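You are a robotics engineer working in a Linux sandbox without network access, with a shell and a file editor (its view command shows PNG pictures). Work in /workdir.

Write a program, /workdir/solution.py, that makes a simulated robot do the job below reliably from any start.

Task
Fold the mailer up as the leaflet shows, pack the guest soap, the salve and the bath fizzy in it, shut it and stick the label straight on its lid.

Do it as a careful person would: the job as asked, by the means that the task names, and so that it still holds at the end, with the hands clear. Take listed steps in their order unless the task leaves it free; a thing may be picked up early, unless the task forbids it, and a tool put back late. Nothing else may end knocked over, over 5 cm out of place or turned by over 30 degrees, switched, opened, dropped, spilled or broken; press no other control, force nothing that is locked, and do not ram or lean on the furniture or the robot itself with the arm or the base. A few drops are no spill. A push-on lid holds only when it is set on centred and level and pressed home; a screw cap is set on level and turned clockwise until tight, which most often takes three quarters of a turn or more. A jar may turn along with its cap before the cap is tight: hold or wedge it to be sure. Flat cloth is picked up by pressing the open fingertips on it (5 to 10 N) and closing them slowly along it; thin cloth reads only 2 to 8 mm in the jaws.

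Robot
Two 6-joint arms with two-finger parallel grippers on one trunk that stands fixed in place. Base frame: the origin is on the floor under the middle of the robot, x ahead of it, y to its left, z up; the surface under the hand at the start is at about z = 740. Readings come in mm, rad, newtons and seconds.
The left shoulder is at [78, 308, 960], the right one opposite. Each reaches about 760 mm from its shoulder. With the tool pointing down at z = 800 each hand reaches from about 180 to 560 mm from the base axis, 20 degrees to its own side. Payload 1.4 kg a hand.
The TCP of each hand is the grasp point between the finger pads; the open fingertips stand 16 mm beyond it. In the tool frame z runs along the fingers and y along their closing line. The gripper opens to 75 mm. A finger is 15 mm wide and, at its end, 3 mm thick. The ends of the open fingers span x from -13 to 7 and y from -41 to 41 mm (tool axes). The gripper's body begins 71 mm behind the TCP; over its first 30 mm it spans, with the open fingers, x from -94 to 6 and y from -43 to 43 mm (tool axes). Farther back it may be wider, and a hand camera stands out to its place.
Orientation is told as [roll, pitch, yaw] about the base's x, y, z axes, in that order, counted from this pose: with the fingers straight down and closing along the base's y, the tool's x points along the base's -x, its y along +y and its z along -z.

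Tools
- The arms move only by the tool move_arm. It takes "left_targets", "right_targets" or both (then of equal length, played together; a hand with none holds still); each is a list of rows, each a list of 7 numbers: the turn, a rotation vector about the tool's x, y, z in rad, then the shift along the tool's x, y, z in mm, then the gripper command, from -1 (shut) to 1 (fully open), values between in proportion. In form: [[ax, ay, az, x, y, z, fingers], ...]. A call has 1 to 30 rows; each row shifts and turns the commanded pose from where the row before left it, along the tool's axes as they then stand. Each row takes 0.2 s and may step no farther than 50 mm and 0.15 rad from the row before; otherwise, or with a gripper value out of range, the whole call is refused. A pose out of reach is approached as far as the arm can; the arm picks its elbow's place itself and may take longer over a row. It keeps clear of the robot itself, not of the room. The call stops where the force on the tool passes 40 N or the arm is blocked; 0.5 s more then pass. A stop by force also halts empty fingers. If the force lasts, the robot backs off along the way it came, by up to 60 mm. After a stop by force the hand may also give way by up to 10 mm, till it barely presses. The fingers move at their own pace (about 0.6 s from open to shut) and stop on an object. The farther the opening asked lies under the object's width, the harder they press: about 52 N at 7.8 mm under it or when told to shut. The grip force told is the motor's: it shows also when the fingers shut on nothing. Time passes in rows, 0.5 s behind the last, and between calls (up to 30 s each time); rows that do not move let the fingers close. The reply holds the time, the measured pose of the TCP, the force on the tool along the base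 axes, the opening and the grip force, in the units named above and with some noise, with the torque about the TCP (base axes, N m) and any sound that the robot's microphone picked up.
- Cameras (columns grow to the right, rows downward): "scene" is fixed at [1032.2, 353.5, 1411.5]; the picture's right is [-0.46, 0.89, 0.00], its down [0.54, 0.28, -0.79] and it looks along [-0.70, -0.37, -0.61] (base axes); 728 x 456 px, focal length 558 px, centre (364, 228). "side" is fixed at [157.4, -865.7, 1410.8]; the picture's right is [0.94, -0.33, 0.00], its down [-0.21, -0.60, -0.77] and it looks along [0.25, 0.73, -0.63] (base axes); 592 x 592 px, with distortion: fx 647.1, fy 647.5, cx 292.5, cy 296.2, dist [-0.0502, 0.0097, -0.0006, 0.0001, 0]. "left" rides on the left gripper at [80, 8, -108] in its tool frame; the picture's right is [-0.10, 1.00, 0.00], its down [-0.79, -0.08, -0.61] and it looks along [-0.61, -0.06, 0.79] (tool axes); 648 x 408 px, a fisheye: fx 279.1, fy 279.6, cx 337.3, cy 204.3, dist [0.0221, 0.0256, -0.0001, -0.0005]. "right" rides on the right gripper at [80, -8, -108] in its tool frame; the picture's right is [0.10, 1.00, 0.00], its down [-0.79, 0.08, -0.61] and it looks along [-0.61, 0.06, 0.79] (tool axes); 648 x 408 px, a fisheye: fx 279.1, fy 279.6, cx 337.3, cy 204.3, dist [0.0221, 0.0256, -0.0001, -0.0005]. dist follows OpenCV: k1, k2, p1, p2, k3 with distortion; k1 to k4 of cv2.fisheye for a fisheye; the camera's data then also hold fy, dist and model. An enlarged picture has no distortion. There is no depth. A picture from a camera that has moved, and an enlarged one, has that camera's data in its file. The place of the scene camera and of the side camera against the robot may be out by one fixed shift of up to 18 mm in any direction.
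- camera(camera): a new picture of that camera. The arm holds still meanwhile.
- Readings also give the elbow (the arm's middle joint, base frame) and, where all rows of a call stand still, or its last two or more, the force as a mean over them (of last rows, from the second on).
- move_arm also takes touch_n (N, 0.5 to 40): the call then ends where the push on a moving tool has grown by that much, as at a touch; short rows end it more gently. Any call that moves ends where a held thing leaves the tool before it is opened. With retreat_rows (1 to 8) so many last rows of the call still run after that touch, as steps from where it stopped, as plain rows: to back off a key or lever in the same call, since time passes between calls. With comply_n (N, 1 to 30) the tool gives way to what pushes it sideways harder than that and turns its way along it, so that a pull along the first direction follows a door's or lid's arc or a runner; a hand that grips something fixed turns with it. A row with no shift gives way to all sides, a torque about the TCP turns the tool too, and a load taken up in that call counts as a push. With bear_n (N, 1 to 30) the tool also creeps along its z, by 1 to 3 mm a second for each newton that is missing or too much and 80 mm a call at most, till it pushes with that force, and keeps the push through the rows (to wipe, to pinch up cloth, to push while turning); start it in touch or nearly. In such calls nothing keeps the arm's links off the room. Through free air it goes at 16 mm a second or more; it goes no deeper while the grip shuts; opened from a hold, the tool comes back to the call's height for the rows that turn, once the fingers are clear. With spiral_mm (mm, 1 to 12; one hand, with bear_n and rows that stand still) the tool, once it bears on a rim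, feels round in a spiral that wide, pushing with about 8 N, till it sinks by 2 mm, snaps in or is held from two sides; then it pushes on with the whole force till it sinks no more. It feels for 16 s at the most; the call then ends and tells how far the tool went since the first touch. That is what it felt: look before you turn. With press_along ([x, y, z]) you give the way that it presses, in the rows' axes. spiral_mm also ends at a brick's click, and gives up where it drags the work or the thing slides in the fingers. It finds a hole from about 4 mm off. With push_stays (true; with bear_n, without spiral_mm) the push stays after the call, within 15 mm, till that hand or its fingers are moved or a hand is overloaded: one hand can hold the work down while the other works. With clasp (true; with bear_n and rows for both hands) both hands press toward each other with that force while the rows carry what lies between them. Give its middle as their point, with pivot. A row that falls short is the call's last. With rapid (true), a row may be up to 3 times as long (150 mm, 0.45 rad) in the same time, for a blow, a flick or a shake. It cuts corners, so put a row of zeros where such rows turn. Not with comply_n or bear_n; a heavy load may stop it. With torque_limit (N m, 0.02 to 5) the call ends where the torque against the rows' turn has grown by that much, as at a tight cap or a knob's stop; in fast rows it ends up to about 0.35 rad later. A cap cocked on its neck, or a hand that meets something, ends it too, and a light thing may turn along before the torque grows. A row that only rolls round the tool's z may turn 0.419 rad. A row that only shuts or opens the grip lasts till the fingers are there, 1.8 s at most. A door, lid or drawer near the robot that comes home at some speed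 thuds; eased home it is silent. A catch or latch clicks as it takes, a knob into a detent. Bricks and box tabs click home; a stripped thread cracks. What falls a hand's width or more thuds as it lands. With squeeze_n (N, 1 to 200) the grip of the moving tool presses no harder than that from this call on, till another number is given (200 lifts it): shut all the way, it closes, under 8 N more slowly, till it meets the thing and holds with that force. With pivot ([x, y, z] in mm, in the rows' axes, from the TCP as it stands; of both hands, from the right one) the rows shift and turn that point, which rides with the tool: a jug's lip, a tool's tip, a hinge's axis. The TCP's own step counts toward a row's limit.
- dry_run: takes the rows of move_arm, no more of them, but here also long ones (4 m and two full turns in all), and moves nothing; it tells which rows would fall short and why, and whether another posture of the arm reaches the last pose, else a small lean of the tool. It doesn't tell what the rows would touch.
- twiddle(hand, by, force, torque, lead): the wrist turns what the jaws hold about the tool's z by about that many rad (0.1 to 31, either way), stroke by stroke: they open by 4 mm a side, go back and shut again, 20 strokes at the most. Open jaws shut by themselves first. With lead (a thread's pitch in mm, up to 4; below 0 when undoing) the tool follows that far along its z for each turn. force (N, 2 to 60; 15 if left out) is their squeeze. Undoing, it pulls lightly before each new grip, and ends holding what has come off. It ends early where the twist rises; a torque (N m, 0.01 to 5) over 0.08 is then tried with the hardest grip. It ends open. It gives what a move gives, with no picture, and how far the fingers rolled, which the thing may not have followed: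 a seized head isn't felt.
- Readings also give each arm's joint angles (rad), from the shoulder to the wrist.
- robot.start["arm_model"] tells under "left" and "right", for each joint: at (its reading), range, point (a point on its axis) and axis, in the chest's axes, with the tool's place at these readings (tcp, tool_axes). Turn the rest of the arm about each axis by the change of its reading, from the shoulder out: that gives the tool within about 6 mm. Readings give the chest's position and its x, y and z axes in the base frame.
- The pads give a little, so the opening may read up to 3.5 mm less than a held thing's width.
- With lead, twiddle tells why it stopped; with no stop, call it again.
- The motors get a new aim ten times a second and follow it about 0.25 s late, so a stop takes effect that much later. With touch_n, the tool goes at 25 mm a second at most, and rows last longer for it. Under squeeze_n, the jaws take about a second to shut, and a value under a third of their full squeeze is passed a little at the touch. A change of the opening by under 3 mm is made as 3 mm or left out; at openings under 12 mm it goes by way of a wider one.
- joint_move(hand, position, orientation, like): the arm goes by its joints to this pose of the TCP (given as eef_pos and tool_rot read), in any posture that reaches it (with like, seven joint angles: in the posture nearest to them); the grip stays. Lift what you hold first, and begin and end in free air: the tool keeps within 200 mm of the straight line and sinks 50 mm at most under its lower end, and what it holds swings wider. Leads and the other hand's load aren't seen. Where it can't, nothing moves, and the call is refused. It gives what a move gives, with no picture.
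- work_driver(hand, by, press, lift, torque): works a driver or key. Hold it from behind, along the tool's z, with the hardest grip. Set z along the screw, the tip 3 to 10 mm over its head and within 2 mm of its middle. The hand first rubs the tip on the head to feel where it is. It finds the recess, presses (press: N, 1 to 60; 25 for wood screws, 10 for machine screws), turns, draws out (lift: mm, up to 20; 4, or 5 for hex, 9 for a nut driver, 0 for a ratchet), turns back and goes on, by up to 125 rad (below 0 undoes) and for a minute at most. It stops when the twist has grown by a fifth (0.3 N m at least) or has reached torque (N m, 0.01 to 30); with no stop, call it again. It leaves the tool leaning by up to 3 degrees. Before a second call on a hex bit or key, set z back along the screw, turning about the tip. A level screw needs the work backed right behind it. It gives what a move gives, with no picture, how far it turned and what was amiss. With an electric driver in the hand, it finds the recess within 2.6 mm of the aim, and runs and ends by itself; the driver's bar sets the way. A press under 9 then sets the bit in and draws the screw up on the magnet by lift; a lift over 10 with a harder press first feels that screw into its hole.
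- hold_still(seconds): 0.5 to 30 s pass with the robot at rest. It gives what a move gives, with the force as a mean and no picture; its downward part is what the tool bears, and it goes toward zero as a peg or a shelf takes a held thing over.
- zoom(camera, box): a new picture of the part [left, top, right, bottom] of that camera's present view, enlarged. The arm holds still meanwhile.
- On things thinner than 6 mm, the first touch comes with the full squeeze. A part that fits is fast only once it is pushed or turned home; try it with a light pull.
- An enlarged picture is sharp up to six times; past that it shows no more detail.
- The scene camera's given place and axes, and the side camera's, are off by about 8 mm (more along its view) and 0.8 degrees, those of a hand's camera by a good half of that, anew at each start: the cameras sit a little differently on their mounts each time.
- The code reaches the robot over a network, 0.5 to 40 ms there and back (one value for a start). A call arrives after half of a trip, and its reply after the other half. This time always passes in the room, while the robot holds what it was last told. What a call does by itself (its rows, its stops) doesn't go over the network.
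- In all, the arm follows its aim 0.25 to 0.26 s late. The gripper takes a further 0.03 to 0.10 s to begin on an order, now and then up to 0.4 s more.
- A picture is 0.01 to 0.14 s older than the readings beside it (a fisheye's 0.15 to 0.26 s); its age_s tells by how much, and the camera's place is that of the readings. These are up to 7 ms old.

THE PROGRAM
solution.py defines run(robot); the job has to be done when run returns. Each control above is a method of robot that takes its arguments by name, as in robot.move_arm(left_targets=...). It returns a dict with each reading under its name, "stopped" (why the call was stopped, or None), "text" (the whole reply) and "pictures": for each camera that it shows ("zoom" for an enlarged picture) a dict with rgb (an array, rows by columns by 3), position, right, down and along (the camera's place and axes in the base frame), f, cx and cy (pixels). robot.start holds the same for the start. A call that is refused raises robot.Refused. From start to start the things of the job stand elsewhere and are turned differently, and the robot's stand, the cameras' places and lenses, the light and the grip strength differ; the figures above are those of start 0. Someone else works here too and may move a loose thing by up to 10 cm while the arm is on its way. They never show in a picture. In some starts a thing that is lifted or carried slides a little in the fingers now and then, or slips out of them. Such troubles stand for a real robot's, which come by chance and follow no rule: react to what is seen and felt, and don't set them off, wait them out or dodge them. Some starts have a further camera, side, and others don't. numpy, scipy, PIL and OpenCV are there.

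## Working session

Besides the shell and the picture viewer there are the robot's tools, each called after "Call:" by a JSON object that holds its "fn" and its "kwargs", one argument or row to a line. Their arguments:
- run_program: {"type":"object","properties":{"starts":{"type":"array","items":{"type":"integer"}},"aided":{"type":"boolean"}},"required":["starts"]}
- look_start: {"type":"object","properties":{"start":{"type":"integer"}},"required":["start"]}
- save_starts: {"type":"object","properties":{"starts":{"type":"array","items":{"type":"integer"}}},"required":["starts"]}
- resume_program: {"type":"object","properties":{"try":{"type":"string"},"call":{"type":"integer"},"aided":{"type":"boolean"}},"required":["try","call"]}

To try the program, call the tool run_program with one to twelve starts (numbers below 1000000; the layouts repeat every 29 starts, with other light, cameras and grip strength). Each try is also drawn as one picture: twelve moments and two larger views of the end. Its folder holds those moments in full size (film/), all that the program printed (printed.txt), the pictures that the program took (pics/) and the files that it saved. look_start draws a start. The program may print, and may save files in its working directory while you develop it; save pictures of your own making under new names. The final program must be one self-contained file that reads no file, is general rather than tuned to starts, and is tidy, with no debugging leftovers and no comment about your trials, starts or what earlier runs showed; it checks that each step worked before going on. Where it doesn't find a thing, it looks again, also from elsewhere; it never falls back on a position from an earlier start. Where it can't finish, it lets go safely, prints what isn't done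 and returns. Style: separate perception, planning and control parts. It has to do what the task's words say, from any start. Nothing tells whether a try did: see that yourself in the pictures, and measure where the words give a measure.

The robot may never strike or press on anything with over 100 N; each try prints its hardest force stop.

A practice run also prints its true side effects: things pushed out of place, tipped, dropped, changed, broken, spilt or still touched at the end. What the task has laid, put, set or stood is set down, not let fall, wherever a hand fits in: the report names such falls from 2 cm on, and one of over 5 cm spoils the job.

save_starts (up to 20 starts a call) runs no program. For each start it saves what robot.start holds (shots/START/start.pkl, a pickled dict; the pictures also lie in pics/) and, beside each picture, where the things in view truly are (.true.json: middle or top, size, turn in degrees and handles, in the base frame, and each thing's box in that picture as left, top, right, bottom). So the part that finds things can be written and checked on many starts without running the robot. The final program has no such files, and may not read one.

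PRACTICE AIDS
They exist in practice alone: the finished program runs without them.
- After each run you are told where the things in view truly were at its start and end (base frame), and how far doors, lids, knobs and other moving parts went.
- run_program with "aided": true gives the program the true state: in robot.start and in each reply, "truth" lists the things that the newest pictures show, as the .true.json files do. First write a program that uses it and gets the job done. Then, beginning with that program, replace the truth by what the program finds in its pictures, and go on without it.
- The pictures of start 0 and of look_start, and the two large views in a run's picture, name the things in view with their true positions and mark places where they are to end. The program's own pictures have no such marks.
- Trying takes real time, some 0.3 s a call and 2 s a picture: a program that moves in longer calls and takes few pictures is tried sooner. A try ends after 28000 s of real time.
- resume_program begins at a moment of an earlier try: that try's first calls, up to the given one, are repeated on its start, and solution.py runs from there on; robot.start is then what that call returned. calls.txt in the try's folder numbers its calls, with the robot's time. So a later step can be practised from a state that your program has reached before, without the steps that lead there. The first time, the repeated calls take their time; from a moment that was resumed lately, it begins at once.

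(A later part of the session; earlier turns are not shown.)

```bash
cd /workdir && cat src/32_things.py
```

```text
def rim(corners, z, step=12.0):
    """Points along a level polygon, so close that a fisheye doesn't bend the lines between them."""
    corners = np.asarray(corners, float)
    points = np.vstack([np.linspace(a, b, 1 + int(np.linalg.norm(b - a) / step), endpoint=False)
                        for a, b in zip(corners, np.roll(corners, -1, 0))])
    return np.c_[points, np.full(len(points), z)]


def rectangle(x, y):
    return [(x, y), (-x, y), (-x, -y), (x, -y)]


class Silhouette:
    """Tells how well a body, given as rims, covers what has its colours in some pictures."""

    def __init__(self, views, colours):
        self.views = [(view, view.evidence(*colours)) for view in views]

    def covered(self, rims):
        points, ends = np.vstack(rims), np.cumsum([len(points) for points in rims])[:-1]
        for view, evidence in self.views:
            mask = np.zeros(evidence.shape, np.uint8)
            for pixels in np.split(np.round(16 * view.pixels(points)).astype(np.int32), ends):
                cv2.fillPoly(mask, [pixels], 1, shift=4)
            yield evidence[mask.view(bool)]

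    def score(self, rims):
        return sum(values.sum() for values in self.covered(rims))

    def share(self, rims):
        """How much of what the body covers, but for what hides it, has its colours."""
        values = np.concatenate(list(self.covered(rims)))
        return (values > 0).sum() / max(np.count_nonzero(values), len(values) / 3, 100)


def climb(merit, start, steps, halvings=4):
    """The top of a function, found by steps along each axis that get ever shorter."""
    best, top = np.array(start, float), merit(np.array(start, float))
    for scale in 0.5 ** np.arange(halvings + 1):
        origin = None
        while origin is not best:
            origin = best
            for step in [*np.diag(steps), *-np.diag(steps), None]:
                trial = 2 * best - origin if step is None else best + scale * step
                value = merit(trial)
                if value > top:
                    best, top = trial, value
    return best


def moved(frame, x, y, turn, rise=0.0, tilt=0.0):
    return frame @ pose((x, y, rise), rotation(np.radians([tilt, 0, turn])))


DISC = arc(0, 0, 24, 0, 345, 24)
LABEL = [rim(rectangle(30, 45), 0)]
# For each thing: its colours and those round it, its rims, and the steps by which it may be `moved`.
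LOOKS = {"guest soap": (("pink white pale grey", "wood"), [rim(rectangle(35, 24), z) for z in range(0, 25, 3)], (8, 8, 8)),
         "salve": (("white pale grey", "wood"), [rim(DISC, 22)], (8, 8, 0)),
         "bath fizzy": (("green", "wood"), [rim(DISC, z) for z in range(1, 23, 3)], (8, 8, 0)),
         "label": (("white", "wood pale grey black"), LABEL, (8, 8, 8)),
         "loose label": (("white pale", "wood teal"), LABEL, (6, 6, 6))}


def fit_thing(views, name, guess, turns=(0,)):
    """A good's or the label's frame, from its outline near a guess; None if it doesn't show there."""
    colours, rims, steps = LOOKS[name]
    silhouette = Silhouette(views, colours)

    def body(change, scale=1.0):
        return [apply(moved(guess, *change), points * (scale, scale, 1)) for points in rims]

    def merit(change):
        return silhouette.score(body(change)) if np.hypot(*change[:2]) < 30 else -np.inf

    best = max((climb(merit, turn * np.eye(len(steps))[2], steps) for turn in turns), key=merit)
    stands_out = silhouette.share(body(best)) > max(0.7, silhouette.share(body(best, 1.45)) + 0.15)
    return moved(guess, *best) if stands_out else None


def sight_thing(view, name, guess):
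    """The frame nearest to a guess that lies on a camera's line of sight to a thing; None if it doesn't show."""
    seen = fit_thing([view], name, guess)
    if seen is None:
        return None
    shift, ray = (seen - guess)[:3, 3], unit((seen - view.pose)[:3, 3])
    return pose(shift - (shift @ ray) * ray) @ guess


def find_goods(views, names, region):
    """The frames of those of these goods that the pictures show in a region, near each other."""
    def allowed(points):
        spans = [np.linalg.norm((points - frame[:3, 3])[..., :2], axis=-1) for frame in goods.values()]
        return np.all([region(points), *((span > 40) & (span < 300) for span in spans)], 0)

    goods = {}
    for name, colour, radius in (("bath fizzy", "green", 22), ("guest soap", "pink", 40), ("salve", "white", 20)):
        if name in names:
            guess = find_shape(views, (colour, "wood"), lambda points: np.linalg.norm(points, axis=-1) - radius,
                               TRAY_FLOOR + 20, allowed=allowed) @ pose((0, 0, TRAY_FLOOR))
            frame = fit_thing(views, name, guess, (0, 45, 90, 135) if name == "guest soap" else (0,))
            if frame is not None:
                goods[name] = frame
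    return goods


def find_label(views):
    guess = find_shape(views, ("white", "pale grey black"), lambda points: box_distance(points, 0, (30, 45)), LABEL_HEIGHT,
                       range(-150, -29, 10), lambda points: box_distance(points[..., :2], (465, -425), (265, 225)) < 0)
    frame = fit_thing(views, "label", guess @ pose((0, 0, LABEL_HEIGHT)))
    return {} if frame is None else {"label": frame}


def find_table_edge(views, blank):
    """The x at which the table begins: most pictures show bright wood behind it and something darker before it."""
    near = apply(blank, mailer_points({}))[:, 0].min()
    grid, votes = table_grid(4)[:55, 120:235] + (near - 120, 0, 0), 0.0
    for view in views:
        pixels = view.pixels(grid)
        bright, kind = (sample(image, pixels) for image in (view.rgb[..., 1], view.evidence("wood", "teal")))
        open_to_view = view.shows(pixels) & (kind > -0.1)
        votes += ((bright[4:] > 1.3 * bright[:-4]) & (kind[4:] > 0.9) & open_to_view[:-4] & open_to_view[4:]).sum(1)
    return grid[2 + ndimage.gaussian_filter1d(votes, 1.5).argmax(), 0, 0]


def find_leaflet(views, blank):
    """The frame at the foot of the white board that stands behind the blank."""
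    middle = (apply(blank, PANELS["tuck"].samples)[:, 0].max() + 280, blank[1, 3])
    return find_shape(views, ("white pale grey", "wood"), lambda points: box_distance(points, (0, 15), (205, 15)),
                      0, range(-110, -69, 2), lambda points: box_distance(points[..., :2], middle, (300, 250)) < 0)
```

```bash
cd /workdir && cat src/60_job.py
```

```text
# ======================================================================================
# The job
# ======================================================================================

class Job(Worker):
    """The steps of the job."""

    def __init__(self, robot):
        super().__init__(robot)
        self.goods = {}
        self.label = None

    def survey(self):
        """Find the flat blank, and calibrate the arms and the cameras on it."""
        rig = self.rig
        self.rest()
        for _ in attempts("the flat mailer can't be measured"):
            before = {camera: self.look(camera) for camera in rig.lenses}
            self.box, shots = find_blank(before.values()), []
            for hand in HANDS:
                for goal in survey_poses(hand, self.box):
                    self.travel({hand: goal})
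                    shots.append((hand, self.look(hand), rig.read(hand)))
                self.rest(hand)
            sightings = [(hand, read, locate_camera(view, self.box)) for hand, view, read in shots]
            sightings = [sighting for sighting in sightings if sighting[2] is not None]
            if len(sightings) > 0.7 * len(shots) and same_blank(before["scene"], self.look("scene")):
                break
        rays = {hand: fingertip_ray([view for name, view, _ in shots if name == hand], rig.models[hand].mount)
                for hand in HANDS}
        self.box = calibrate(rig.models, sightings, rays, self.box)
        for camera in rig.fixed:
            view = rig.look(camera, apply(self.box, 1.2 * mailer_points({})))
            seen = locate_camera(view, self.box)
            if seen is not None:
                rig.fixed[camera] = self.box @ seen @ inverse(view.pose)
        for hand, view, read in shots:
            view.pose = rig.models[hand].camera_on(rig.models[hand].true_pose(read))
        views = [view for _, view, _ in shots]
        self.room.set_leaflet(find_leaflet(views, self.box))
        self.room.table_edge = find_table_edge(views + [*map(self.look, rig.fixed)], self.box)
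        for hand, model in rig.models.items():
            self.room.misread[hand] = model.misread(grip((300, -100 * SIDE[hand], TABLE_Z + 40), 180, (-25, 0)))

    def search(self, hand, find, names):
        """The frames of these things, as a hand's camera sees them from above."""
        spots = [(x, -SIDE[hand] * y, TABLE_Z) for y in (300, 150) for x in (450, 300, 600)]
        found = find([self.look(camera) for camera in (hand, *self.rig.fixed)])
        for spot in spots:
            likely = [np.mean([frame[:3, 3] for frame in found.values()], 0)] if found else []
            for point in likely + [np.array(spot)]:
                self.travel({hand: viewing_pose(self.room, hand, point, self.obstacles(hand))})
                found = find([self.look(hand)])
                if all(name in found for name in names):
                    return found
        raise Failure("can't find the " + " and the ".join(name for name in names if name not in found))

    def locate_goods(self, names):
        def region(points):
            return self.room.within_bounds(points) & (np.linalg.norm((points - self.box[:3, 3])[..., :2], axis=-1) > 40)

        self.goods = self.search("left", lambda views: find_goods(views, names, region), names)
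        self.room.blocks |= {name: (self.goods[name], 0, GOODS[name]) for name in names}

    def explore(self):
        self.locate_goods(GOODS)
        self.label = self.search("right", find_label, ["label"])["label"]
        self.room.furnish(self.label, self.goods)

    def place_blank(self):
        """Drag the flat blank to where the arms can work on it."""
        goal = plan_place(self.room, self.box, "flat", "walls")
        wanted = min(22, room_for(self.room, "flat", goal).min())
        self.observe()
        for attempt in range(9):
            turn = abs(place_of(inverse(goal) @ self.box)[2])
            if room_for(self.room, "flat", self.box).min() > wanted - 1.5 * attempt and turn < 5 + attempt:
                break
            self.drag(plan_drag(self.room, self.box, step_towards(self.room, self.box, goal)))
            self.observe()
        require(room_for(self.room, "flat", self.box).min() > 0, "the flat mailer can't be brought within reach")
        self.rest()

    def take_flap(self, hold):
        """The flat flap is bent up by friction, till a finger fits under it."""
        lift, lower = lift_flap()
        scoop = scoop_flap() + [holding_flap(*hold, 14), holding_flap(*hold)]
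        for _ in attempts("the lid's flap doesn't come up", 5):
            with self.pinned("left", [(x, 172) for x in (30, 50, 70)], lift + scoop, against=(-1, 0)):
                self.do("right", brace_flap())
                self.go("right", lift, 30)
                self.rig.wait(3)
                self.go("right", lower + scoop)
            if self.holds("right", 4, 3):
                break
            self.let_go("right", FORK, 50, 0)

    def raise_walls(self):
        """The back wall is bent up by the lid's flap; leant back, it lifts the front wall into the other hand."""
        goal = self.better_place("walls", "ears")
        flat, bent, slack, leant = plan_heave(self.room, "right", self.box, self.box if goal is None else goal)
        heave = swing_lid(flat, bent)
        self.take_flap(flat)
        with self.pinned("left", [(10, -20)], heave, {"back": bent[0]}):
            self.go("right", heave)
            self.rig.wait(SETTING_TIME)
            self.go("right", swing_lid(bent, slack, effort=0), 80)
        self.angles |= {"back": slack[0], "right flap": slack[1]}
        self.rest("left")
        self.carry("right", goal, 0)
        catch = catch_front_wall()
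        self.approach("left", catch[0])
        self.go("right", [holding_flap(*leant).but((0, 0, 10))])
        self.angles |= {"pitch": 13, "roll": -2, "back": leant[0] + 13, "right flap": leant[1]}
        self.observe("left", "pitch", "roll", "back")
        self.angles |= {"pitch": 0, "roll": 0, "back": slack[0]}
        self.go("left", catch[:3])
        self.go_both({"left": catch[3:] + [anchor_front_wall(62)], "right": [holding_flap(*slack).but((0, 6, 0))]})
        require(self.holds("left", 5, 4), "the front wall was missed")

    def set_walls(self):
        """Each hand in turn bends its wall past square, while the other one holds the mailer down."""
        start, bent, slack = plan_second_heave(self.room, "right", self.box)
        self.go("right", [self.last["right"].but(opening=14), holding_flap(*start, 14)] + 2 * [holding_flap(*start)])
        self.go("right", swing_lid(start, bent))
        self.rig.wait(SETTING_TIME)
        self.go("right", swing_lid(bent, slack, effort=0) + leave_flap(slack), 80)
        self.go("left", [anchor_front_wall(104)])
        self.rig.wait(SETTING_TIME)
        self.go("left", [anchor_front_wall(62)])
        self.leave_front_wall()
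        self.angles |= {"back": 58, "front": 56, "right flap": 6}
        self.observe("left", "front", "back")
        require(min(self.angles["front"], self.angles["back"]) > 42, "the front and back walls don't stay up")

    def take_front_wall(self):
        wall = self.angles["front"]
        around = holding_front(max(wall, 68), opening=36)
        around = around.but(holding_front(wall).pose[:3, 3] - around.pose[:3, 3])
        self.do("left", [around.but((0, -4, 0), back=45), around.but((0, -4, 0)), around.but(opening=0.0)])
        require(self.holds("left"), "the front wall was missed")
        self.go("left", [holding_front(100).but((0, 0, 5))])
        self.carry("left", self.better_place("ears", "right side", "left side"), 0)
        self.go("left", [holding_front(90).but(force=2 * DOWN)])
        self.angles["front"] = 88

    def leave_front_wall(self):
        held = self.last["left"].but(force=np.zeros(3))
        self.go("left", [held] + [held.but((0, -4, 0), back, opening=44) for back in (0, 40)], 80)

    def fold_ears(self, hand, degrees):
        for wall in ("front", "back"):
            self.line_up(hand, fold_ear(wall, self.angles[wall], degrees)[0][0], "back")
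            push, leave = fold_ear(wall, self.angles[wall], degrees)
            self.go(hand, push)
            self.rig.wait(SETTING_TIME)
            self.go(hand, leave, 80)
            self.angles[f"{hand} {wall} ear"] = sprung_back(degrees)

    def press_ears(self):
        """The right hand bears down on both right ears, and so holds both walls up."""
        self.line_up("right", stand_back_wall(52)[0], "back")
        slack, more = self.angles["back"], 0.0
        for attempt in attempts("the back wall doesn't stand up straight", 4):
            stroke = stand_back_wall(slack, more)
            self.go("right", stroke[:2])
            self.go("right", stroke[2:], 30)
            self.angles["back"] = HELD_BACK_WALL
            self.observe(None, "back")
            if abs(HELD_BACK_WALL - self.angles["back"]) < 1.8 + 0.6 * attempt:
                break
            more += np.clip(0.8 * (HELD_BACK_WALL - self.angles["back"]), -4, 4)
            self.go("right", stroke[:0:-1])

    def fold_right_ears(self):
        self.take_front_wall()
        self.fold_ears("right", OVERFOLD)
        self.press_ears()
        self.leave_front_wall()

    def fold_left_ears(self):
        self.fold_ears("left", 132)
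        self.do("left", take_ears())
        require(self.holds("left"), "the left ears were missed")
        self.withdraw("right", (0, 0, 5), (30, 0, 50))
        self.angles |= {"left front ear": 90, "left back ear": 90}

    def raise_side(self, hand):
        """The holding hand tips the box, so that this hand can take the wing's end and bend the wing up."""
        holder, scoop = OTHER[hand], scoop_wing()
        self.check_walls(hand, scoop[0])
        level = self.last[holder]
        self.go(holder, placed(turn_about((98, 0, 0), (0, 1, 0), 9), [level]))
        self.go(hand, scoop[1:3])
        self.go_both({hand: scoop[3:], holder: [level]})
        require(self.holds(hand), f"the {hand} wing was missed")
        self.go(hand, raise_wing())
        self.rig.wait(SETTING_TIME)
        self.go(hand, leave_wing(), 80)
        self.angles |= {f"{hand} outer": 53, f"{hand} top": 6, f"{hand} inner": 8}

    def check_walls(self, hand, step):
        self.line_up(hand, step, "back")
        require(self.angles["back"] > 72 and self.rig.gap(OTHER[hand]) > 1, "the front and back walls aren't held up")
        self.angles["back"] = 87

    def roll_side(self, hand, stroke):
        self.check_walls(hand, stroke[0])
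        self.go(hand, stroke)
        for attempt in attempts(f"the {hand} inner wall doesn't roll in"):
            for step in squeeze_wing(4 * attempt):
                with contextlib.suppress(Blocked):
                    self.go(hand, [step], 20)
            if self.holds(hand, DOUBLE_WALL, 3):
                break
        self.angles |= {f"{hand} {part}": 90 for part in ("outer", "top", "inner", "front ear", "back ear")}

    def seat_side(self, hand):
        """The fingers slide down the double wall, so that friction pushes its tabs into their slots."""
        with contextlib.suppress(Blocked):
            for squeeze, newtons in ((12, 0), (12, 10), (12, 20), (19, 28), (19, 36)):
                if not self.rig.clicked:
                    self.go(hand, [holding_side(newtons)], 20, squeeze_n=squeeze)

    def stays_up(self, hand):
        """Let go of a double wall, and see whether its tabs keep it up."""
        self.let_go(hand)
        self.approach(hand, pressing_side(0)[0])
        folded = dict(self.angles)
        self.angles |= {f"{hand} outer": 51, f"{hand} top": 45, f"{hand} inner": 64}
        self.observe(None, f"{hand} outer")
        if self.angles[f"{hand} outer"] < 62:
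            return False
        self.angles = folded
        return True

    def latch_side(self, hand):
        self.do(hand, pressing_side(0)[:2])
        with contextlib.suppress(Blocked):
            self.go(hand, pressing_side(33)[2:], 20)
            self.rig.wait(3)
        self.withdraw(hand, (0, 0, 5), (0, 0, 40))

    def fold_side(self, hand):
        """Bend a wing up and roll it in till its tabs click."""
        self.raise_side(hand)
        self.rig.clicked = False
        self.roll_side(hand, roll_wing())
        self.seat_side(hand)
        for _ in attempts(f"the {hand} wall's tabs don't click home", 5):
            if self.rig.clicked:
                break
            if self.stays_up(hand):
                self.latch_side(hand)
            else:
                self.roll_side(hand, roll_wing_again())
                self.seat_side(hand)

    def hold_side(self, hand):
        self.do(hand, take_side())
        require(self.holds(hand, DOUBLE_WALL, 3), f"the box's {hand} side was missed")

    def fold_right_side(self):
        self.carry("left", self.better_place("right side", "left side"))
        self.fold_side("right")
        self.let_go("right")
        self.hold_side("right")
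        self.let_go("left")

    def fold_left_side(self):
        self.carry("right", self.better_place("left side", "packing"))
        self.fold_side("left")
        self.let_go("left")
        self.let_go("right", 30)
        self.rest()

    def move_box(self, *stages):
        goal = self.better_place(*stages)
        if goal is not None:
            self.hold_side("right")
            self.carry("right", goal)
            self.let_go("right", 30)
            self.rest("right")
            self.observe()

    def feel_floor(self, tip, floor):
        """The open left hand sinks till it bears on a floor; returns by how much it was higher than thought."""
        rig = self.rig
        rig.move({"left": [(pose((0, 0, up)) @ tip, 70) for up in (35, 4)]}, 60)
        for depth in range(0, 29, 4):
            before = rig.tip("left")[2, 3]
            rig.move({"left": [(pose((0, 0, -depth)) @ tip, 70)] * 2})
            if depth and before - rig.tip("left")[2, 3] < 1.8:
                break
        return np.clip(floor - 1 - finger_edges(rig.tip("left"), 70)[:, 2].min(), -5, 18)

    def pick(self, name, pitches):
        """Take a good from where it lies; returns the pitch with which to set it down, or None."""
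        rig, expected = self.rig, self.goods[name]
        tip, pitch = plan_pick(self.room, "left", name, self.goods, pitches, self.obstacles("left"))
        hold = inverse(expected) @ tip
        self.travel({"left": pose((0, 0, 55)) @ tip}, 70)
        view = self.look("left")
        seen = fit_thing([view], name, expected)
        if seen is None or separation(seen, expected)[0] > 20:
            return None
        error = (0, 0, self.feel_floor(seen @ hold, expected[2, 3]))
        rig.models["left"].correct(rig.read("left"), error)
        view.pose = pose(error) @ view.pose
        surer = fit_thing([view], name, seen)
        tip = (seen if surer is None else surer) @ hold
        rig.move({"left": [(tip, 70)] * 3}, 60)
        rig.move({"left": [(tip, 0.0)]}, squeeze_n=10)
        rig.move({"left": [(pose((0, 0, up)) @ tip, 0.0) for up in (0, 0, 85)]}, 80)
        return pitch if self.holds("left", GOOD_WIDTH, 5) else None

    def set_down(self, x, pitch):
        """Carry the held good to its berth; returns whether it got there."""
        low = setting_down(x, pitch)
        self.travel({"left": self.path("left", [low.but((0, 0, 80))])[0][0]}, speed=120)
        self.observe("left")
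        if not self.holds("left", GOOD_WIDTH, 5):
            return False
        self.go("left", [low.but((0, 0, up)) for up in (70, 0)])
        arrived = self.holds("left", GOOD_WIDTH, 5)
        self.go("left", [low.but((0, 0, up), opening=58) for up in (0, 0, 0, 85)], 70)
        return arrived

    def pack_good(self, name, x, pitches):
        for _ in attempts(f"the {name} isn't packed", 5):
            pitch = self.pick(name, reachable_pitches(self.room, "left", self.box, x, pitches))
            with self.room.loaded("left", [(0, 0, -4, 30)]):
                if pitch is not None and self.set_down(x, pitch):
                    break
            self.locate_goods(list(self.goods))
        del self.goods[name], self.room.blocks[name]

    def pack(self):
        self.move_box("packing", "lid")
        for name, (x, pitches) in zip(GOODS, BERTHS):
            self.pack_good(name, x, pitches)
        self.rest("left")

    def fold_flap(self, hand):
        """The other hand clamps the lid while this one folds a flap; it ends pinching the flap."""
        self.do(OTHER[hand], clamp_tuck())
        require(self.holds(OTHER[hand]), "the tuck was missed")
        for attempt in attempts(f"the {hand} flap doesn't stay folded"):
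            push, leave = fold_ear("lid", 89, 158 + 4 * attempt)
            self.do(hand, push)
            self.rig.wait(SETTING_TIME)
            self.go(hand, leave, 80)
            self.angles[f"{hand} flap"] = 95
            self.observe(hand, f"{hand} flap")
            if self.angles[f"{hand} flap"] > 89 - attempt:
                break
        self.pinch_flap(hand, 91)

    def pinch_flap(self, hand, angle):
        self.do(hand, with_lid(self.angles.get("lid", 0), square_flap(angle)))
        require(self.holds(hand), f"the {hand} flap was missed")
        self.angles[f"{hand} flap"] = angle

    def release_flap(self, hand):
        apart = self.last[hand].but(opening=20)
        self.go(hand, [apart, apart, apart.but(back=55)], 120)
        self.rest(hand)

    def fold_flaps(self):
        self.move_box("lid")
        self.fold_flap("right")
        self.go("left", [clamp_tuck()[index] for index in (1, 1, 0)], 100)
        self.rest("left")
        self.release_flap("right")
        self.fold_flap("left")

    def fold_tuck(self):
        self.go("right", [self.last["right"].but(opening=14, force=np.zeros(3)), holding_tuck(0, 0, 35, opening=14)]
                + 2 * [holding_tuck(0, 0, 35)])
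        require(self.holds("right"), "the tuck was missed")
        self.go("right", [holding_tuck(0, tuck, 35) for tuck in np.linspace(0, 80, 5)])
        self.rig.wait(3)
        slack = holding_tuck(0, 44, 35)
        self.go("right", [slack, slack.but(opening=36), slack.but(back=55, opening=36)])
        self.angles["tuck"] = 44

    def start_lid(self):
        """Roll the tuck in and start the flaps into the box; returns by how much they have to be reset for that."""
        roll, swing = with_lid(self.angles.get("lid", 0), roll_tuck()), lower_lid()[:3]
        self.do("right", roll)
        if self.held_up("right") > 8:
            self.go("right", roll[::-1])
            self.release_flap("left")
            return -3
        self.release_flap("left")
        self.go("right", swing)
        self.angles |= {"lid": 42, "tuck": 142}
        self.observe(None, "lid", "pitch")
        if self.angles.pop("pitch") < -6 or self.angles["lid"] < 30:
            self.go("right", swing[::-1])
            self.let_go("right", 70, 60, 20)
            self.rest("right")
            return 3
        return 0

    def shut_lid(self):
        for _ in attempts("the flaps are in the lid's way"):
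            reset = self.start_lid()
            if not reset:
                break
            self.angles |= {"lid": 0, "tuck": 75}
            self.observe(None, "lid", "tuck")
            self.pinch_flap("right", self.angles["right flap"] + reset)
            self.release_flap("right")
            self.pinch_flap("left", self.angles["left flap"] + reset)
        self.go("right", lower_lid()[3:])
        self.rig.wait(3)
        self.withdraw("right", (0, 0, 10), (0, 0, 110))
        self.angles |= {"lid": 90, "tuck": 115}
        self.observe(None, "lid")
        require(self.angles["lid"] > 74, "the lid doesn't stay shut")
        self.rest("right")

    def face_label_hand(self):
        """Turn the shut box till the right hand can lay the label straight on it; returns the holds for that."""
        for _ in attempts("the lid is out of reach for the label", 5):
            space, *holds = plan_label(self.room, self.label, self.box)
            turned = {hand: plan_label(self.room, self.label, moved(self.box, 0, 10, 15 * SIDE[hand]))[0] for hand in HANDS}
            hand = max(turned, key=turned.get)
            if space > min(16, turned[hand] - 2):
                return holds
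            self.do(hand, nudge())
            self.rest(hand)
            self.observe()

    def peel_label(self):
        """Take the label off its feeder by its free end; returns the hold with which to lay it."""
        for _ in attempts("the label's feeder doesn't stay in its place"):
            self.label = self.search("right", find_label, ["label"])["label"]
            self.room.set_feeder(self.label)
            take, lay = self.face_label_hand()
            self.approach("right", placed(inverse(self.box) @ self.label, take_label(take))[0])
            seen = sight_thing(self.look("right"), "label", self.label)
            if seen is not None and separation(seen, self.label)[0] < 15:
                self.go("right", placed(inverse(self.box) @ seen, take_label(take)))
                return lay

    def fetch_label(self):
        """Bring the label over the lid and see how it hangs in the fingers; returns the stroke that lays it."""
        for _ in attempts("the label doesn't come off its feeder"):
            hold = self.peel_label()
            with self.room.loaded("right", label_balls(hold)):
                self.line_up("right", placed(LABEL_SPOT, lay_label(hold))[0])
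            self.travel({"left": facing_pose(self.room, self.rig.tip("right") @ hanging_label(hold), self.obstacles("left"))})
            self.observe("left")
            hanging = self.rig.tip("right") @ hanging_label(hold)
            seen = fit_thing([self.look("left")], "loose label", hanging)
            if seen is not None:
                return placed(moved(LABEL_SPOT, *place_of(inverse(seen) @ hanging)), lay_label(hold))
            self.rest("left")

    def stick_label(self):
        stroke = self.fetch_label()
        self.go("right", stroke[:2])
        self.go("right", stroke[2:], 30)
        self.approach("left", dab(30)[0].but((0, 0, 30)))
        self.go("left", dab(30)[:2])
        self.go("right", leave_label(stroke[-1]), 20)
        self.withdraw("right", (20, 0, 30))
        self.rest("right")
        self.go("left", dab(30)[2:] + dab(13) + dab(-9) + dab(-31))
        self.withdraw("left", (0, 0, 40))
        self.rest("left")
        self.observe(None, "lid")
        seen = fit_thing(self.mailer_views().values(), "loose label", self.box @ LABEL_SPOT)
        require(seen is not None and (np.abs(place_of(inverse(self.box @ LABEL_SPOT) @ seen)) < (20, 10, 6)).all(),
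                "the label isn't straight on the lid")


STEPS = {
    "fold the mailer up": (Job.survey, Job.explore, Job.place_blank, Job.raise_walls, Job.set_walls,
                           Job.fold_right_ears, Job.fold_left_ears, Job.fold_right_side, Job.fold_left_side),
    "pack the goods": (Job.pack,),
    "shut the lid": (Job.fold_flaps, Job.fold_tuck, Job.shut_lid),
    "stick the label on": (Job.stick_label,),
}


def run(robot):
    job, undone = Job(robot), list(STEPS)
    try:
        for part, steps in STEPS.items():
            for step in steps:
                step(job)
            undone.remove(part)
        print("Done.")
    except (Failure, robot.Refused) as trouble:
        print(f"Stopped because {trouble}. Not done: {', '.join(undone)}.")
        for hand in HANDS:
            job.let_go(hand)
```

```bash
cd /workdir && cat src/50_control.py src/55_worker.py
```

```text
# ======================================================================================
# Control
# ======================================================================================

def read_tip(reply, hand):
    """A hand's fingertip pose as its motors tell it."""
    roll, pitch, yaw = reply[f"{hand}_tool_rot"]
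    axes = (rotation((0, 0, yaw)) @ rotation((0, pitch, 0)) @ rotation((roll, 0, 0))
            @ np.diag([-1.0, 1.0, -1.0]))
    return pose(reply[f"{hand}_eef_pos"], axes) @ pose(TIP_FROM_TCP)


class Rig:
    """Moves the hands to true poses and takes pictures whose cameras stand at true poses."""

    ROW_SECONDS, ROWS_PER_CALL = 0.2, 30

    def __init__(self, robot):
        self.robot = robot
        self.readings = {k: v for k, v in robot.start.items() if k != "pictures"}
        self.lenses = {name: View(picture) for name, picture in robot.start["pictures"].items()}
        self.fixed = {name: np.eye(4) for name in self.lenses if name not in HANDS}
        self.gains = {name: white_balance(view) for name, view in self.lenses.items()}
        self.clicked = False
        self.unsure = set()
        self.command = {hand: self.read(hand) for hand in HANDS}
        self.opening = {hand: FULL_GAP for hand in HANDS}
        self.models = {hand: ArmModel(hand, inverse(self.read(hand)) @ self.lenses[hand].pose)
                       for hand in HANDS}

    def read(self, hand):
        return read_tip(self.readings, hand)

    def tip(self, hand):
        return self.models[hand].true_pose(self.read(hand))

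    def aim(self, hand):
        return self.models[hand].true_pose(self.command[hand])

    def gap(self, hand):
        return self.readings[f"{hand}_finger_gap"]

    def force(self, hand):
        return np.array(self.readings[f"{hand}_contact_force"])

    def note(self, reply):
        self.readings.update({k: v for k, v in reply.items() if k != "pictures"})
        self.clicked |= bool(re.search("^heard.*click", reply["text"], re.MULTILINE))
        return reply["stopped"]

    def camera_pose(self, camera):
        if camera in HANDS:
            return self.models[camera].camera_on(self.tip(camera))
        return self.fixed[camera] @ self.lenses[camera].pose

    def look(self, camera, points=None):
        """A new picture; with points, an enlarged one that just holds them."""
        lens = self.lenses[camera]
        told = self.read(camera) @ self.models[camera].mount if camera in HANDS else lens.pose
        true = self.camera_pose(camera)
        if points is None:
            view = View(self.robot.camera(camera=camera)["pictures"][camera])
        else:
            pixels = lens.pixels(apply(lens.pose @ inverse(true), points))
            low = np.clip(pixels.min(0), 0, lens.size - 24)
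            high = np.clip(pixels.max(0), low + 24, lens.size)
            box = [int(v) for v in (*low, *high)]
            view = View(self.robot.zoom(camera=camera, box=box)["pictures"]["zoom"])
        view.pose = true @ inverse(told) @ view.pose
        view.rgb = (view.rgb * self.gains[camera]).astype(np.float32)
        return view

    def wait(self, seconds=0.5):
        self.note(self.robot.hold_still(seconds=seconds))

    def aim_anew(self, hand):
        """Rows are relative, and a stop leaves it unknown to what; so the aim is then given outright."""
        axes = self.command[hand][:3, :3] @ np.diag([-1.0, 1.0, -1.0])
        angles = np.r_[np.arctan2(axes[2, 1], axes[2, 2]), -np.arcsin(axes[2, 0]), np.arctan2(axes[1, 0], axes[0, 0])]
        with contextlib.suppress(self.robot.Refused):
            if not self.note(self.robot.joint_move(hand=hand, position=apply(self.command[hand], -TIP_FROM_TCP).tolist(),
                                                   orientation=angles.tolist(), like=self.readings[f"{hand}_joint angles"])):
                self.unsure.remove(hand)

    def move(self, paths, speed=150.0, **options):
        """Play a list of (true pose, opening) for one hand or both."""
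        aims = subdivide({hand: [(self.aim(hand), self.opening[hand])] + path for hand, path in paths.items()},
                         speed * self.ROW_SECONDS, 0.13)
        aims = {hand: [(within_reach(hand, self.models[hand].read_pose(tip)), opening) for tip, opening in rows]
                for hand, rows in aims.items()}
        for _ in range(10):
            aims = subdivide({hand: [(self.command[hand], self.opening[hand])] + rows for hand, rows in aims.items()},
                             46, 0.145)
            done = self.play({hand: rows[:self.ROWS_PER_CALL] for hand, rows in aims.items()}, **options)
            aims = {hand: rows[done:] for hand, rows in aims.items()}
            if not any(aims.values()):
                return
        raise Blocked("an arm can't get to its pose")

    def play(self, aims, **options):
        """One call of move_arm through these (read pose, opening) rows; returns how many it got through."""
        targets = {}
        for hand in sorted(self.unsure):
            self.aim_anew(hand)
        for hand, rows in aims.items():
            tcps = [tip @ pose(-TIP_FROM_TCP) for tip, _ in [(self.command[hand], None)] + rows]
            steps = [inverse(a) @ b for a, b in zip(tcps, tcps[1:])]
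            targets[f"{hand}_targets"] = [
                [*rotation_vector(step[:3, :3]).tolist(), *step[:3, 3].tolist(),
                 float(np.clip(2 * opening / FULL_GAP - 1, -1, 1))]
                for step, (_, opening) in zip(steps, rows)]
        stopped = self.note(self.robot.move_arm(**targets, **options))
        cut_short = [int(row) for row in re.findall(r"\brow (\d+)", self.readings["text"])]
        done = max(cut_short, default=len(rows))
        for hand, rows in aims.items():
            self.command[hand], self.opening[hand] = rows[done - 1]
        for hand in HANDS:
            short = f"{hand} hand out of reach" in self.readings["text"]
            if short and separation(self.command[hand], self.read(hand))[0] > 20:
                stopped = stopped or "out of reach"
            if short or stopped and (hand in aims or f"{hand} hand" in stopped):
                self.unsure.add(hand)
                self.command[hand] = self.read(hand)
        if stopped and "left the tool" not in stopped:
            raise Blocked(f"an arm was held up ({stopped})")
        return done


def subdivide(paths, *longest):
    """Rows that lead along paths of (pose, opening) in step, none longer than these mm and rad."""
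    rows = {hand: [] for hand in paths}
    for index in range(1, max(map(len, paths.values()))):
        legs = {hand: (path + index * path[-1:])[index - 1:index + 1] for hand, path in paths.items()}
        spans = np.array([separation(start[0], end[0]) for start, end in legs.values()])
        count = max(1, int(np.ceil((spans / longest).max())))
        for hand, ((start, was), (end, opening)) in legs.items():
            rows[hand] += [(blend(start, end, share), was + share * (opening - was))
                           for share in np.arange(1, count + 1) / count]
    return rows


def attempts(trouble, count=3):
    """The tries for a step; it has failed unless the loop over them is left early."""
    yield from range(count)
    raise Failure(trouble)


def require(condition, trouble):
    if not condition:
        raise Failure(trouble)


class Worker:
    """Plays strokes on the mailer, and keeps track of where it lies and how far it is folded."""

    def __init__(self, robot):
        self.rig = Rig(robot)
        self.room = Room()
        self.box = on_table(0, 0, 0)
        self.angles = {}
        self.last = {}

    def look(self, camera):
        self.rig.wait()
        return self.rig.look(camera)

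    def mailer_views(self):
        self.rig.wait()
        points = apply(self.box, 1.25 * mailer_points(self.angles))
        return {camera: self.rig.look(camera, None if camera in HANDS else points) for camera in self.rig.lenses}

    def observe(self, hand=None, *creases):
        """Measure where the mailer lies, where this hand is beside it, and how these creases stand."""
        for attempt in attempts("the mailer doesn't look as it should", 4):
            fit = MailerFit(self.mailer_views(), self.box, self.angles, creases)
            fit.cover(wide=attempt > 0)
            fit.sharpen()
            box, angles = fit.state(fit.x)
            nearby = separation(box, self.box)[0] < 35
            self.rebase(box)
            if nearby and fit.fits():
                break
        self.angles |= {name: angles[name] for name in creases}
        if hand:
            self.rig.models[hand].correct(self.rig.read(hand), fit.hand_error(hand, self.rig.tip(hand)))

    def rebase(self, box):
        """The box is found to be here; what the hands were last told stays the same in the room."""
        change = inverse(box) @ self.box
        for hand, step in self.last.items():
            self.last[hand] = for_hand(hand, placed(change, for_hand(hand, [step])))[0]
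        self.box = box

    def obstacles(self, hand):
        other = OTHER[hand]
        return np.vstack([self.room.in_the_way(other, self.rig.tip(other), self.rig.gap(other)),
                          mailer_balls(self.box, self.angles)])

    def travel(self, goals, opening=0.0, speed=230, **options):
        """Take hands through free air to these poses; one that is held up sets out anew, with a wider berth."""
        for attempt in attempts("an arm's way is blocked"):
            routes = {hand: self.room.route(hand, self.rig.aim(hand), goal, max(opening, self.rig.gap(hand)),
                                            self.obstacles(hand), 1 + 2 * attempt) for hand, goal in goals.items()}
            paths = {hand: [(tip, self.rig.opening[hand] if 2 * index + 1 < len(route) else opening)
                            for index, tip in enumerate(route)] for hand, route in routes.items()}
            with contextlib.suppress(Blocked):
                return self.rig.move(paths, speed, **options)

    def rest(self, *hands):
        self.travel({hand: rest_pose(hand) for hand in hands or HANDS})

    def path(self, hand, stroke):
        return [(pushing(hand, self.box @ step.pose, self.box[:3, :3] @ step.force), step.opening)
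                for step in for_hand(hand, stroke)]

    def here(self, hand):
        """The waypoint at which a hand has come to rest."""
        step = Waypoint((0, 0, 0), 0, opening=self.rig.opening[hand])
        return for_hand(hand, [step.but(pose=inverse(self.box) @ self.rig.tip(hand))])[0]

    def go_both(self, strokes, speed=50, **options):
        self.last.update({hand: stroke[-1] for hand, stroke in strokes.items()})
        self.rig.move({hand: self.path(hand, stroke) for hand, stroke in strokes.items()}, speed, **options)

    def go(self, hand, stroke, speed=50, **options):
        self.go_both({hand: stroke}, speed, **options)

    def approach(self, hand, step):
        self.travel({hand: self.path(hand, [step])[0][0]}, step.opening, squeeze_n=200)

    def line_up(self, hand, step, *creases):
        """Travel to a waypoint and look at the mailer from there, till it is found where it was expected."""
        for _ in attempts("the mailer doesn't stay in its place"):
            self.approach(hand, step)
            expected = self.box
            self.observe(hand, *creases)
            if np.dot(separation(expected, self.box), (1, 150)) < 20:
                break

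    def do(self, hand, stroke, speed=50, **options):
        self.line_up(hand, stroke[0])
        self.go(hand, stroke, speed, **options)

    def held_up(self, hand):
        """By how much (mm) something keeps a hand above its last waypoint."""
        self.rig.wait()
        return self.rig.tip(hand)[2, 3] - TABLE_Z - self.last[hand].pose[2, 3]

    def withdraw(self, hand, *shifts):
        self.go(hand, [self.last[hand].but(shift, force=np.zeros(3)) for shift in shifts], 120)

    def let_go(self, hand, opening=45, back=0, up=75):
        apart = self.here(hand).but((0, 0, 4), opening=opening)
        self.go(hand, [apart] * 3 + [apart.but((0, 0, up), back)], 100)

    def holds(self, hand, thickness=CARD, tolerance=2.0):
        self.rig.wait()
        return abs(self.rig.gap(hand) - thickness) < tolerance

    @contextlib.contextmanager
    def pinned(self, hand, spots, stroke, *folds, against=(0, 0)):
        """This hand holds the mailer down, out of the way of the other's stroke and of these folds."""
        other = OTHER[hand]
        obstacles = np.vstack([mailer_balls(self.box, self.angles | fold) for fold in ({}, *folds)]
                              + [self.room.in_the_way(other, self.box @ step.pose, step.opening)
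                                 for step in for_hand(other, stroke)])
        pin = plan_pin(self.room, hand, self.box, spots, obstacles[obstacles[:, 2] > TABLE_Z + 5], against)
        self.approach(hand, pin[0])
        self.go(hand, pin, 80)
        yield
        self.withdraw(hand, (0, 0, 6), (0, 0, 70))

    def drag(self, strokes):
        """Both hands slide the mailer over the table, and make up for what their soft joints lag behind."""
        self.travel({hand: self.path(hand, stroke)[0][0] for hand, stroke in strokes.items()})
        self.go_both({hand: stroke[1:2] for hand, stroke in strokes.items()}, 100)
        self.go_both({hand: stroke[2:-2] for hand, stroke in strokes.items()}, 30)
        ends = {hand: self.box @ for_hand(hand, stroke)[-3].pose for hand, stroke in strokes.items()}
        for _ in range(2):
            self.rig.wait()
            self.rig.move({hand: [(pose((*(end - self.rig.tip(hand))[:2, 3], 0)) @ self.rig.aim(hand), 0.0)]
                           for hand, end in ends.items()}, 30)
        self.go_both({hand: stroke[-2:] for hand, stroke in strokes.items()}, 120)

    def better_place(self, *stages):
        """Where the mailer has more room for the first of these stages; None if it does well where it is."""
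        present = room_for(self.room, stages[0], self.box).min()
        if present < 20:
            goal = plan_place(self.room, self.box, *stages)
            if room_for(self.room, stages[0], goal).min() > present + 3:
                return goal
        return None

    def carry(self, hand, goal, lift=5):
        """The hand that holds the mailer takes it to this place, if one is given."""
        if goal is not None:
            held = self.last[hand]
            lifted = held.but((0, 0, lift), force=np.zeros(3))
            self.go(hand, [lifted])
            self.box = goal
            self.go(hand, [lifted, held])
```

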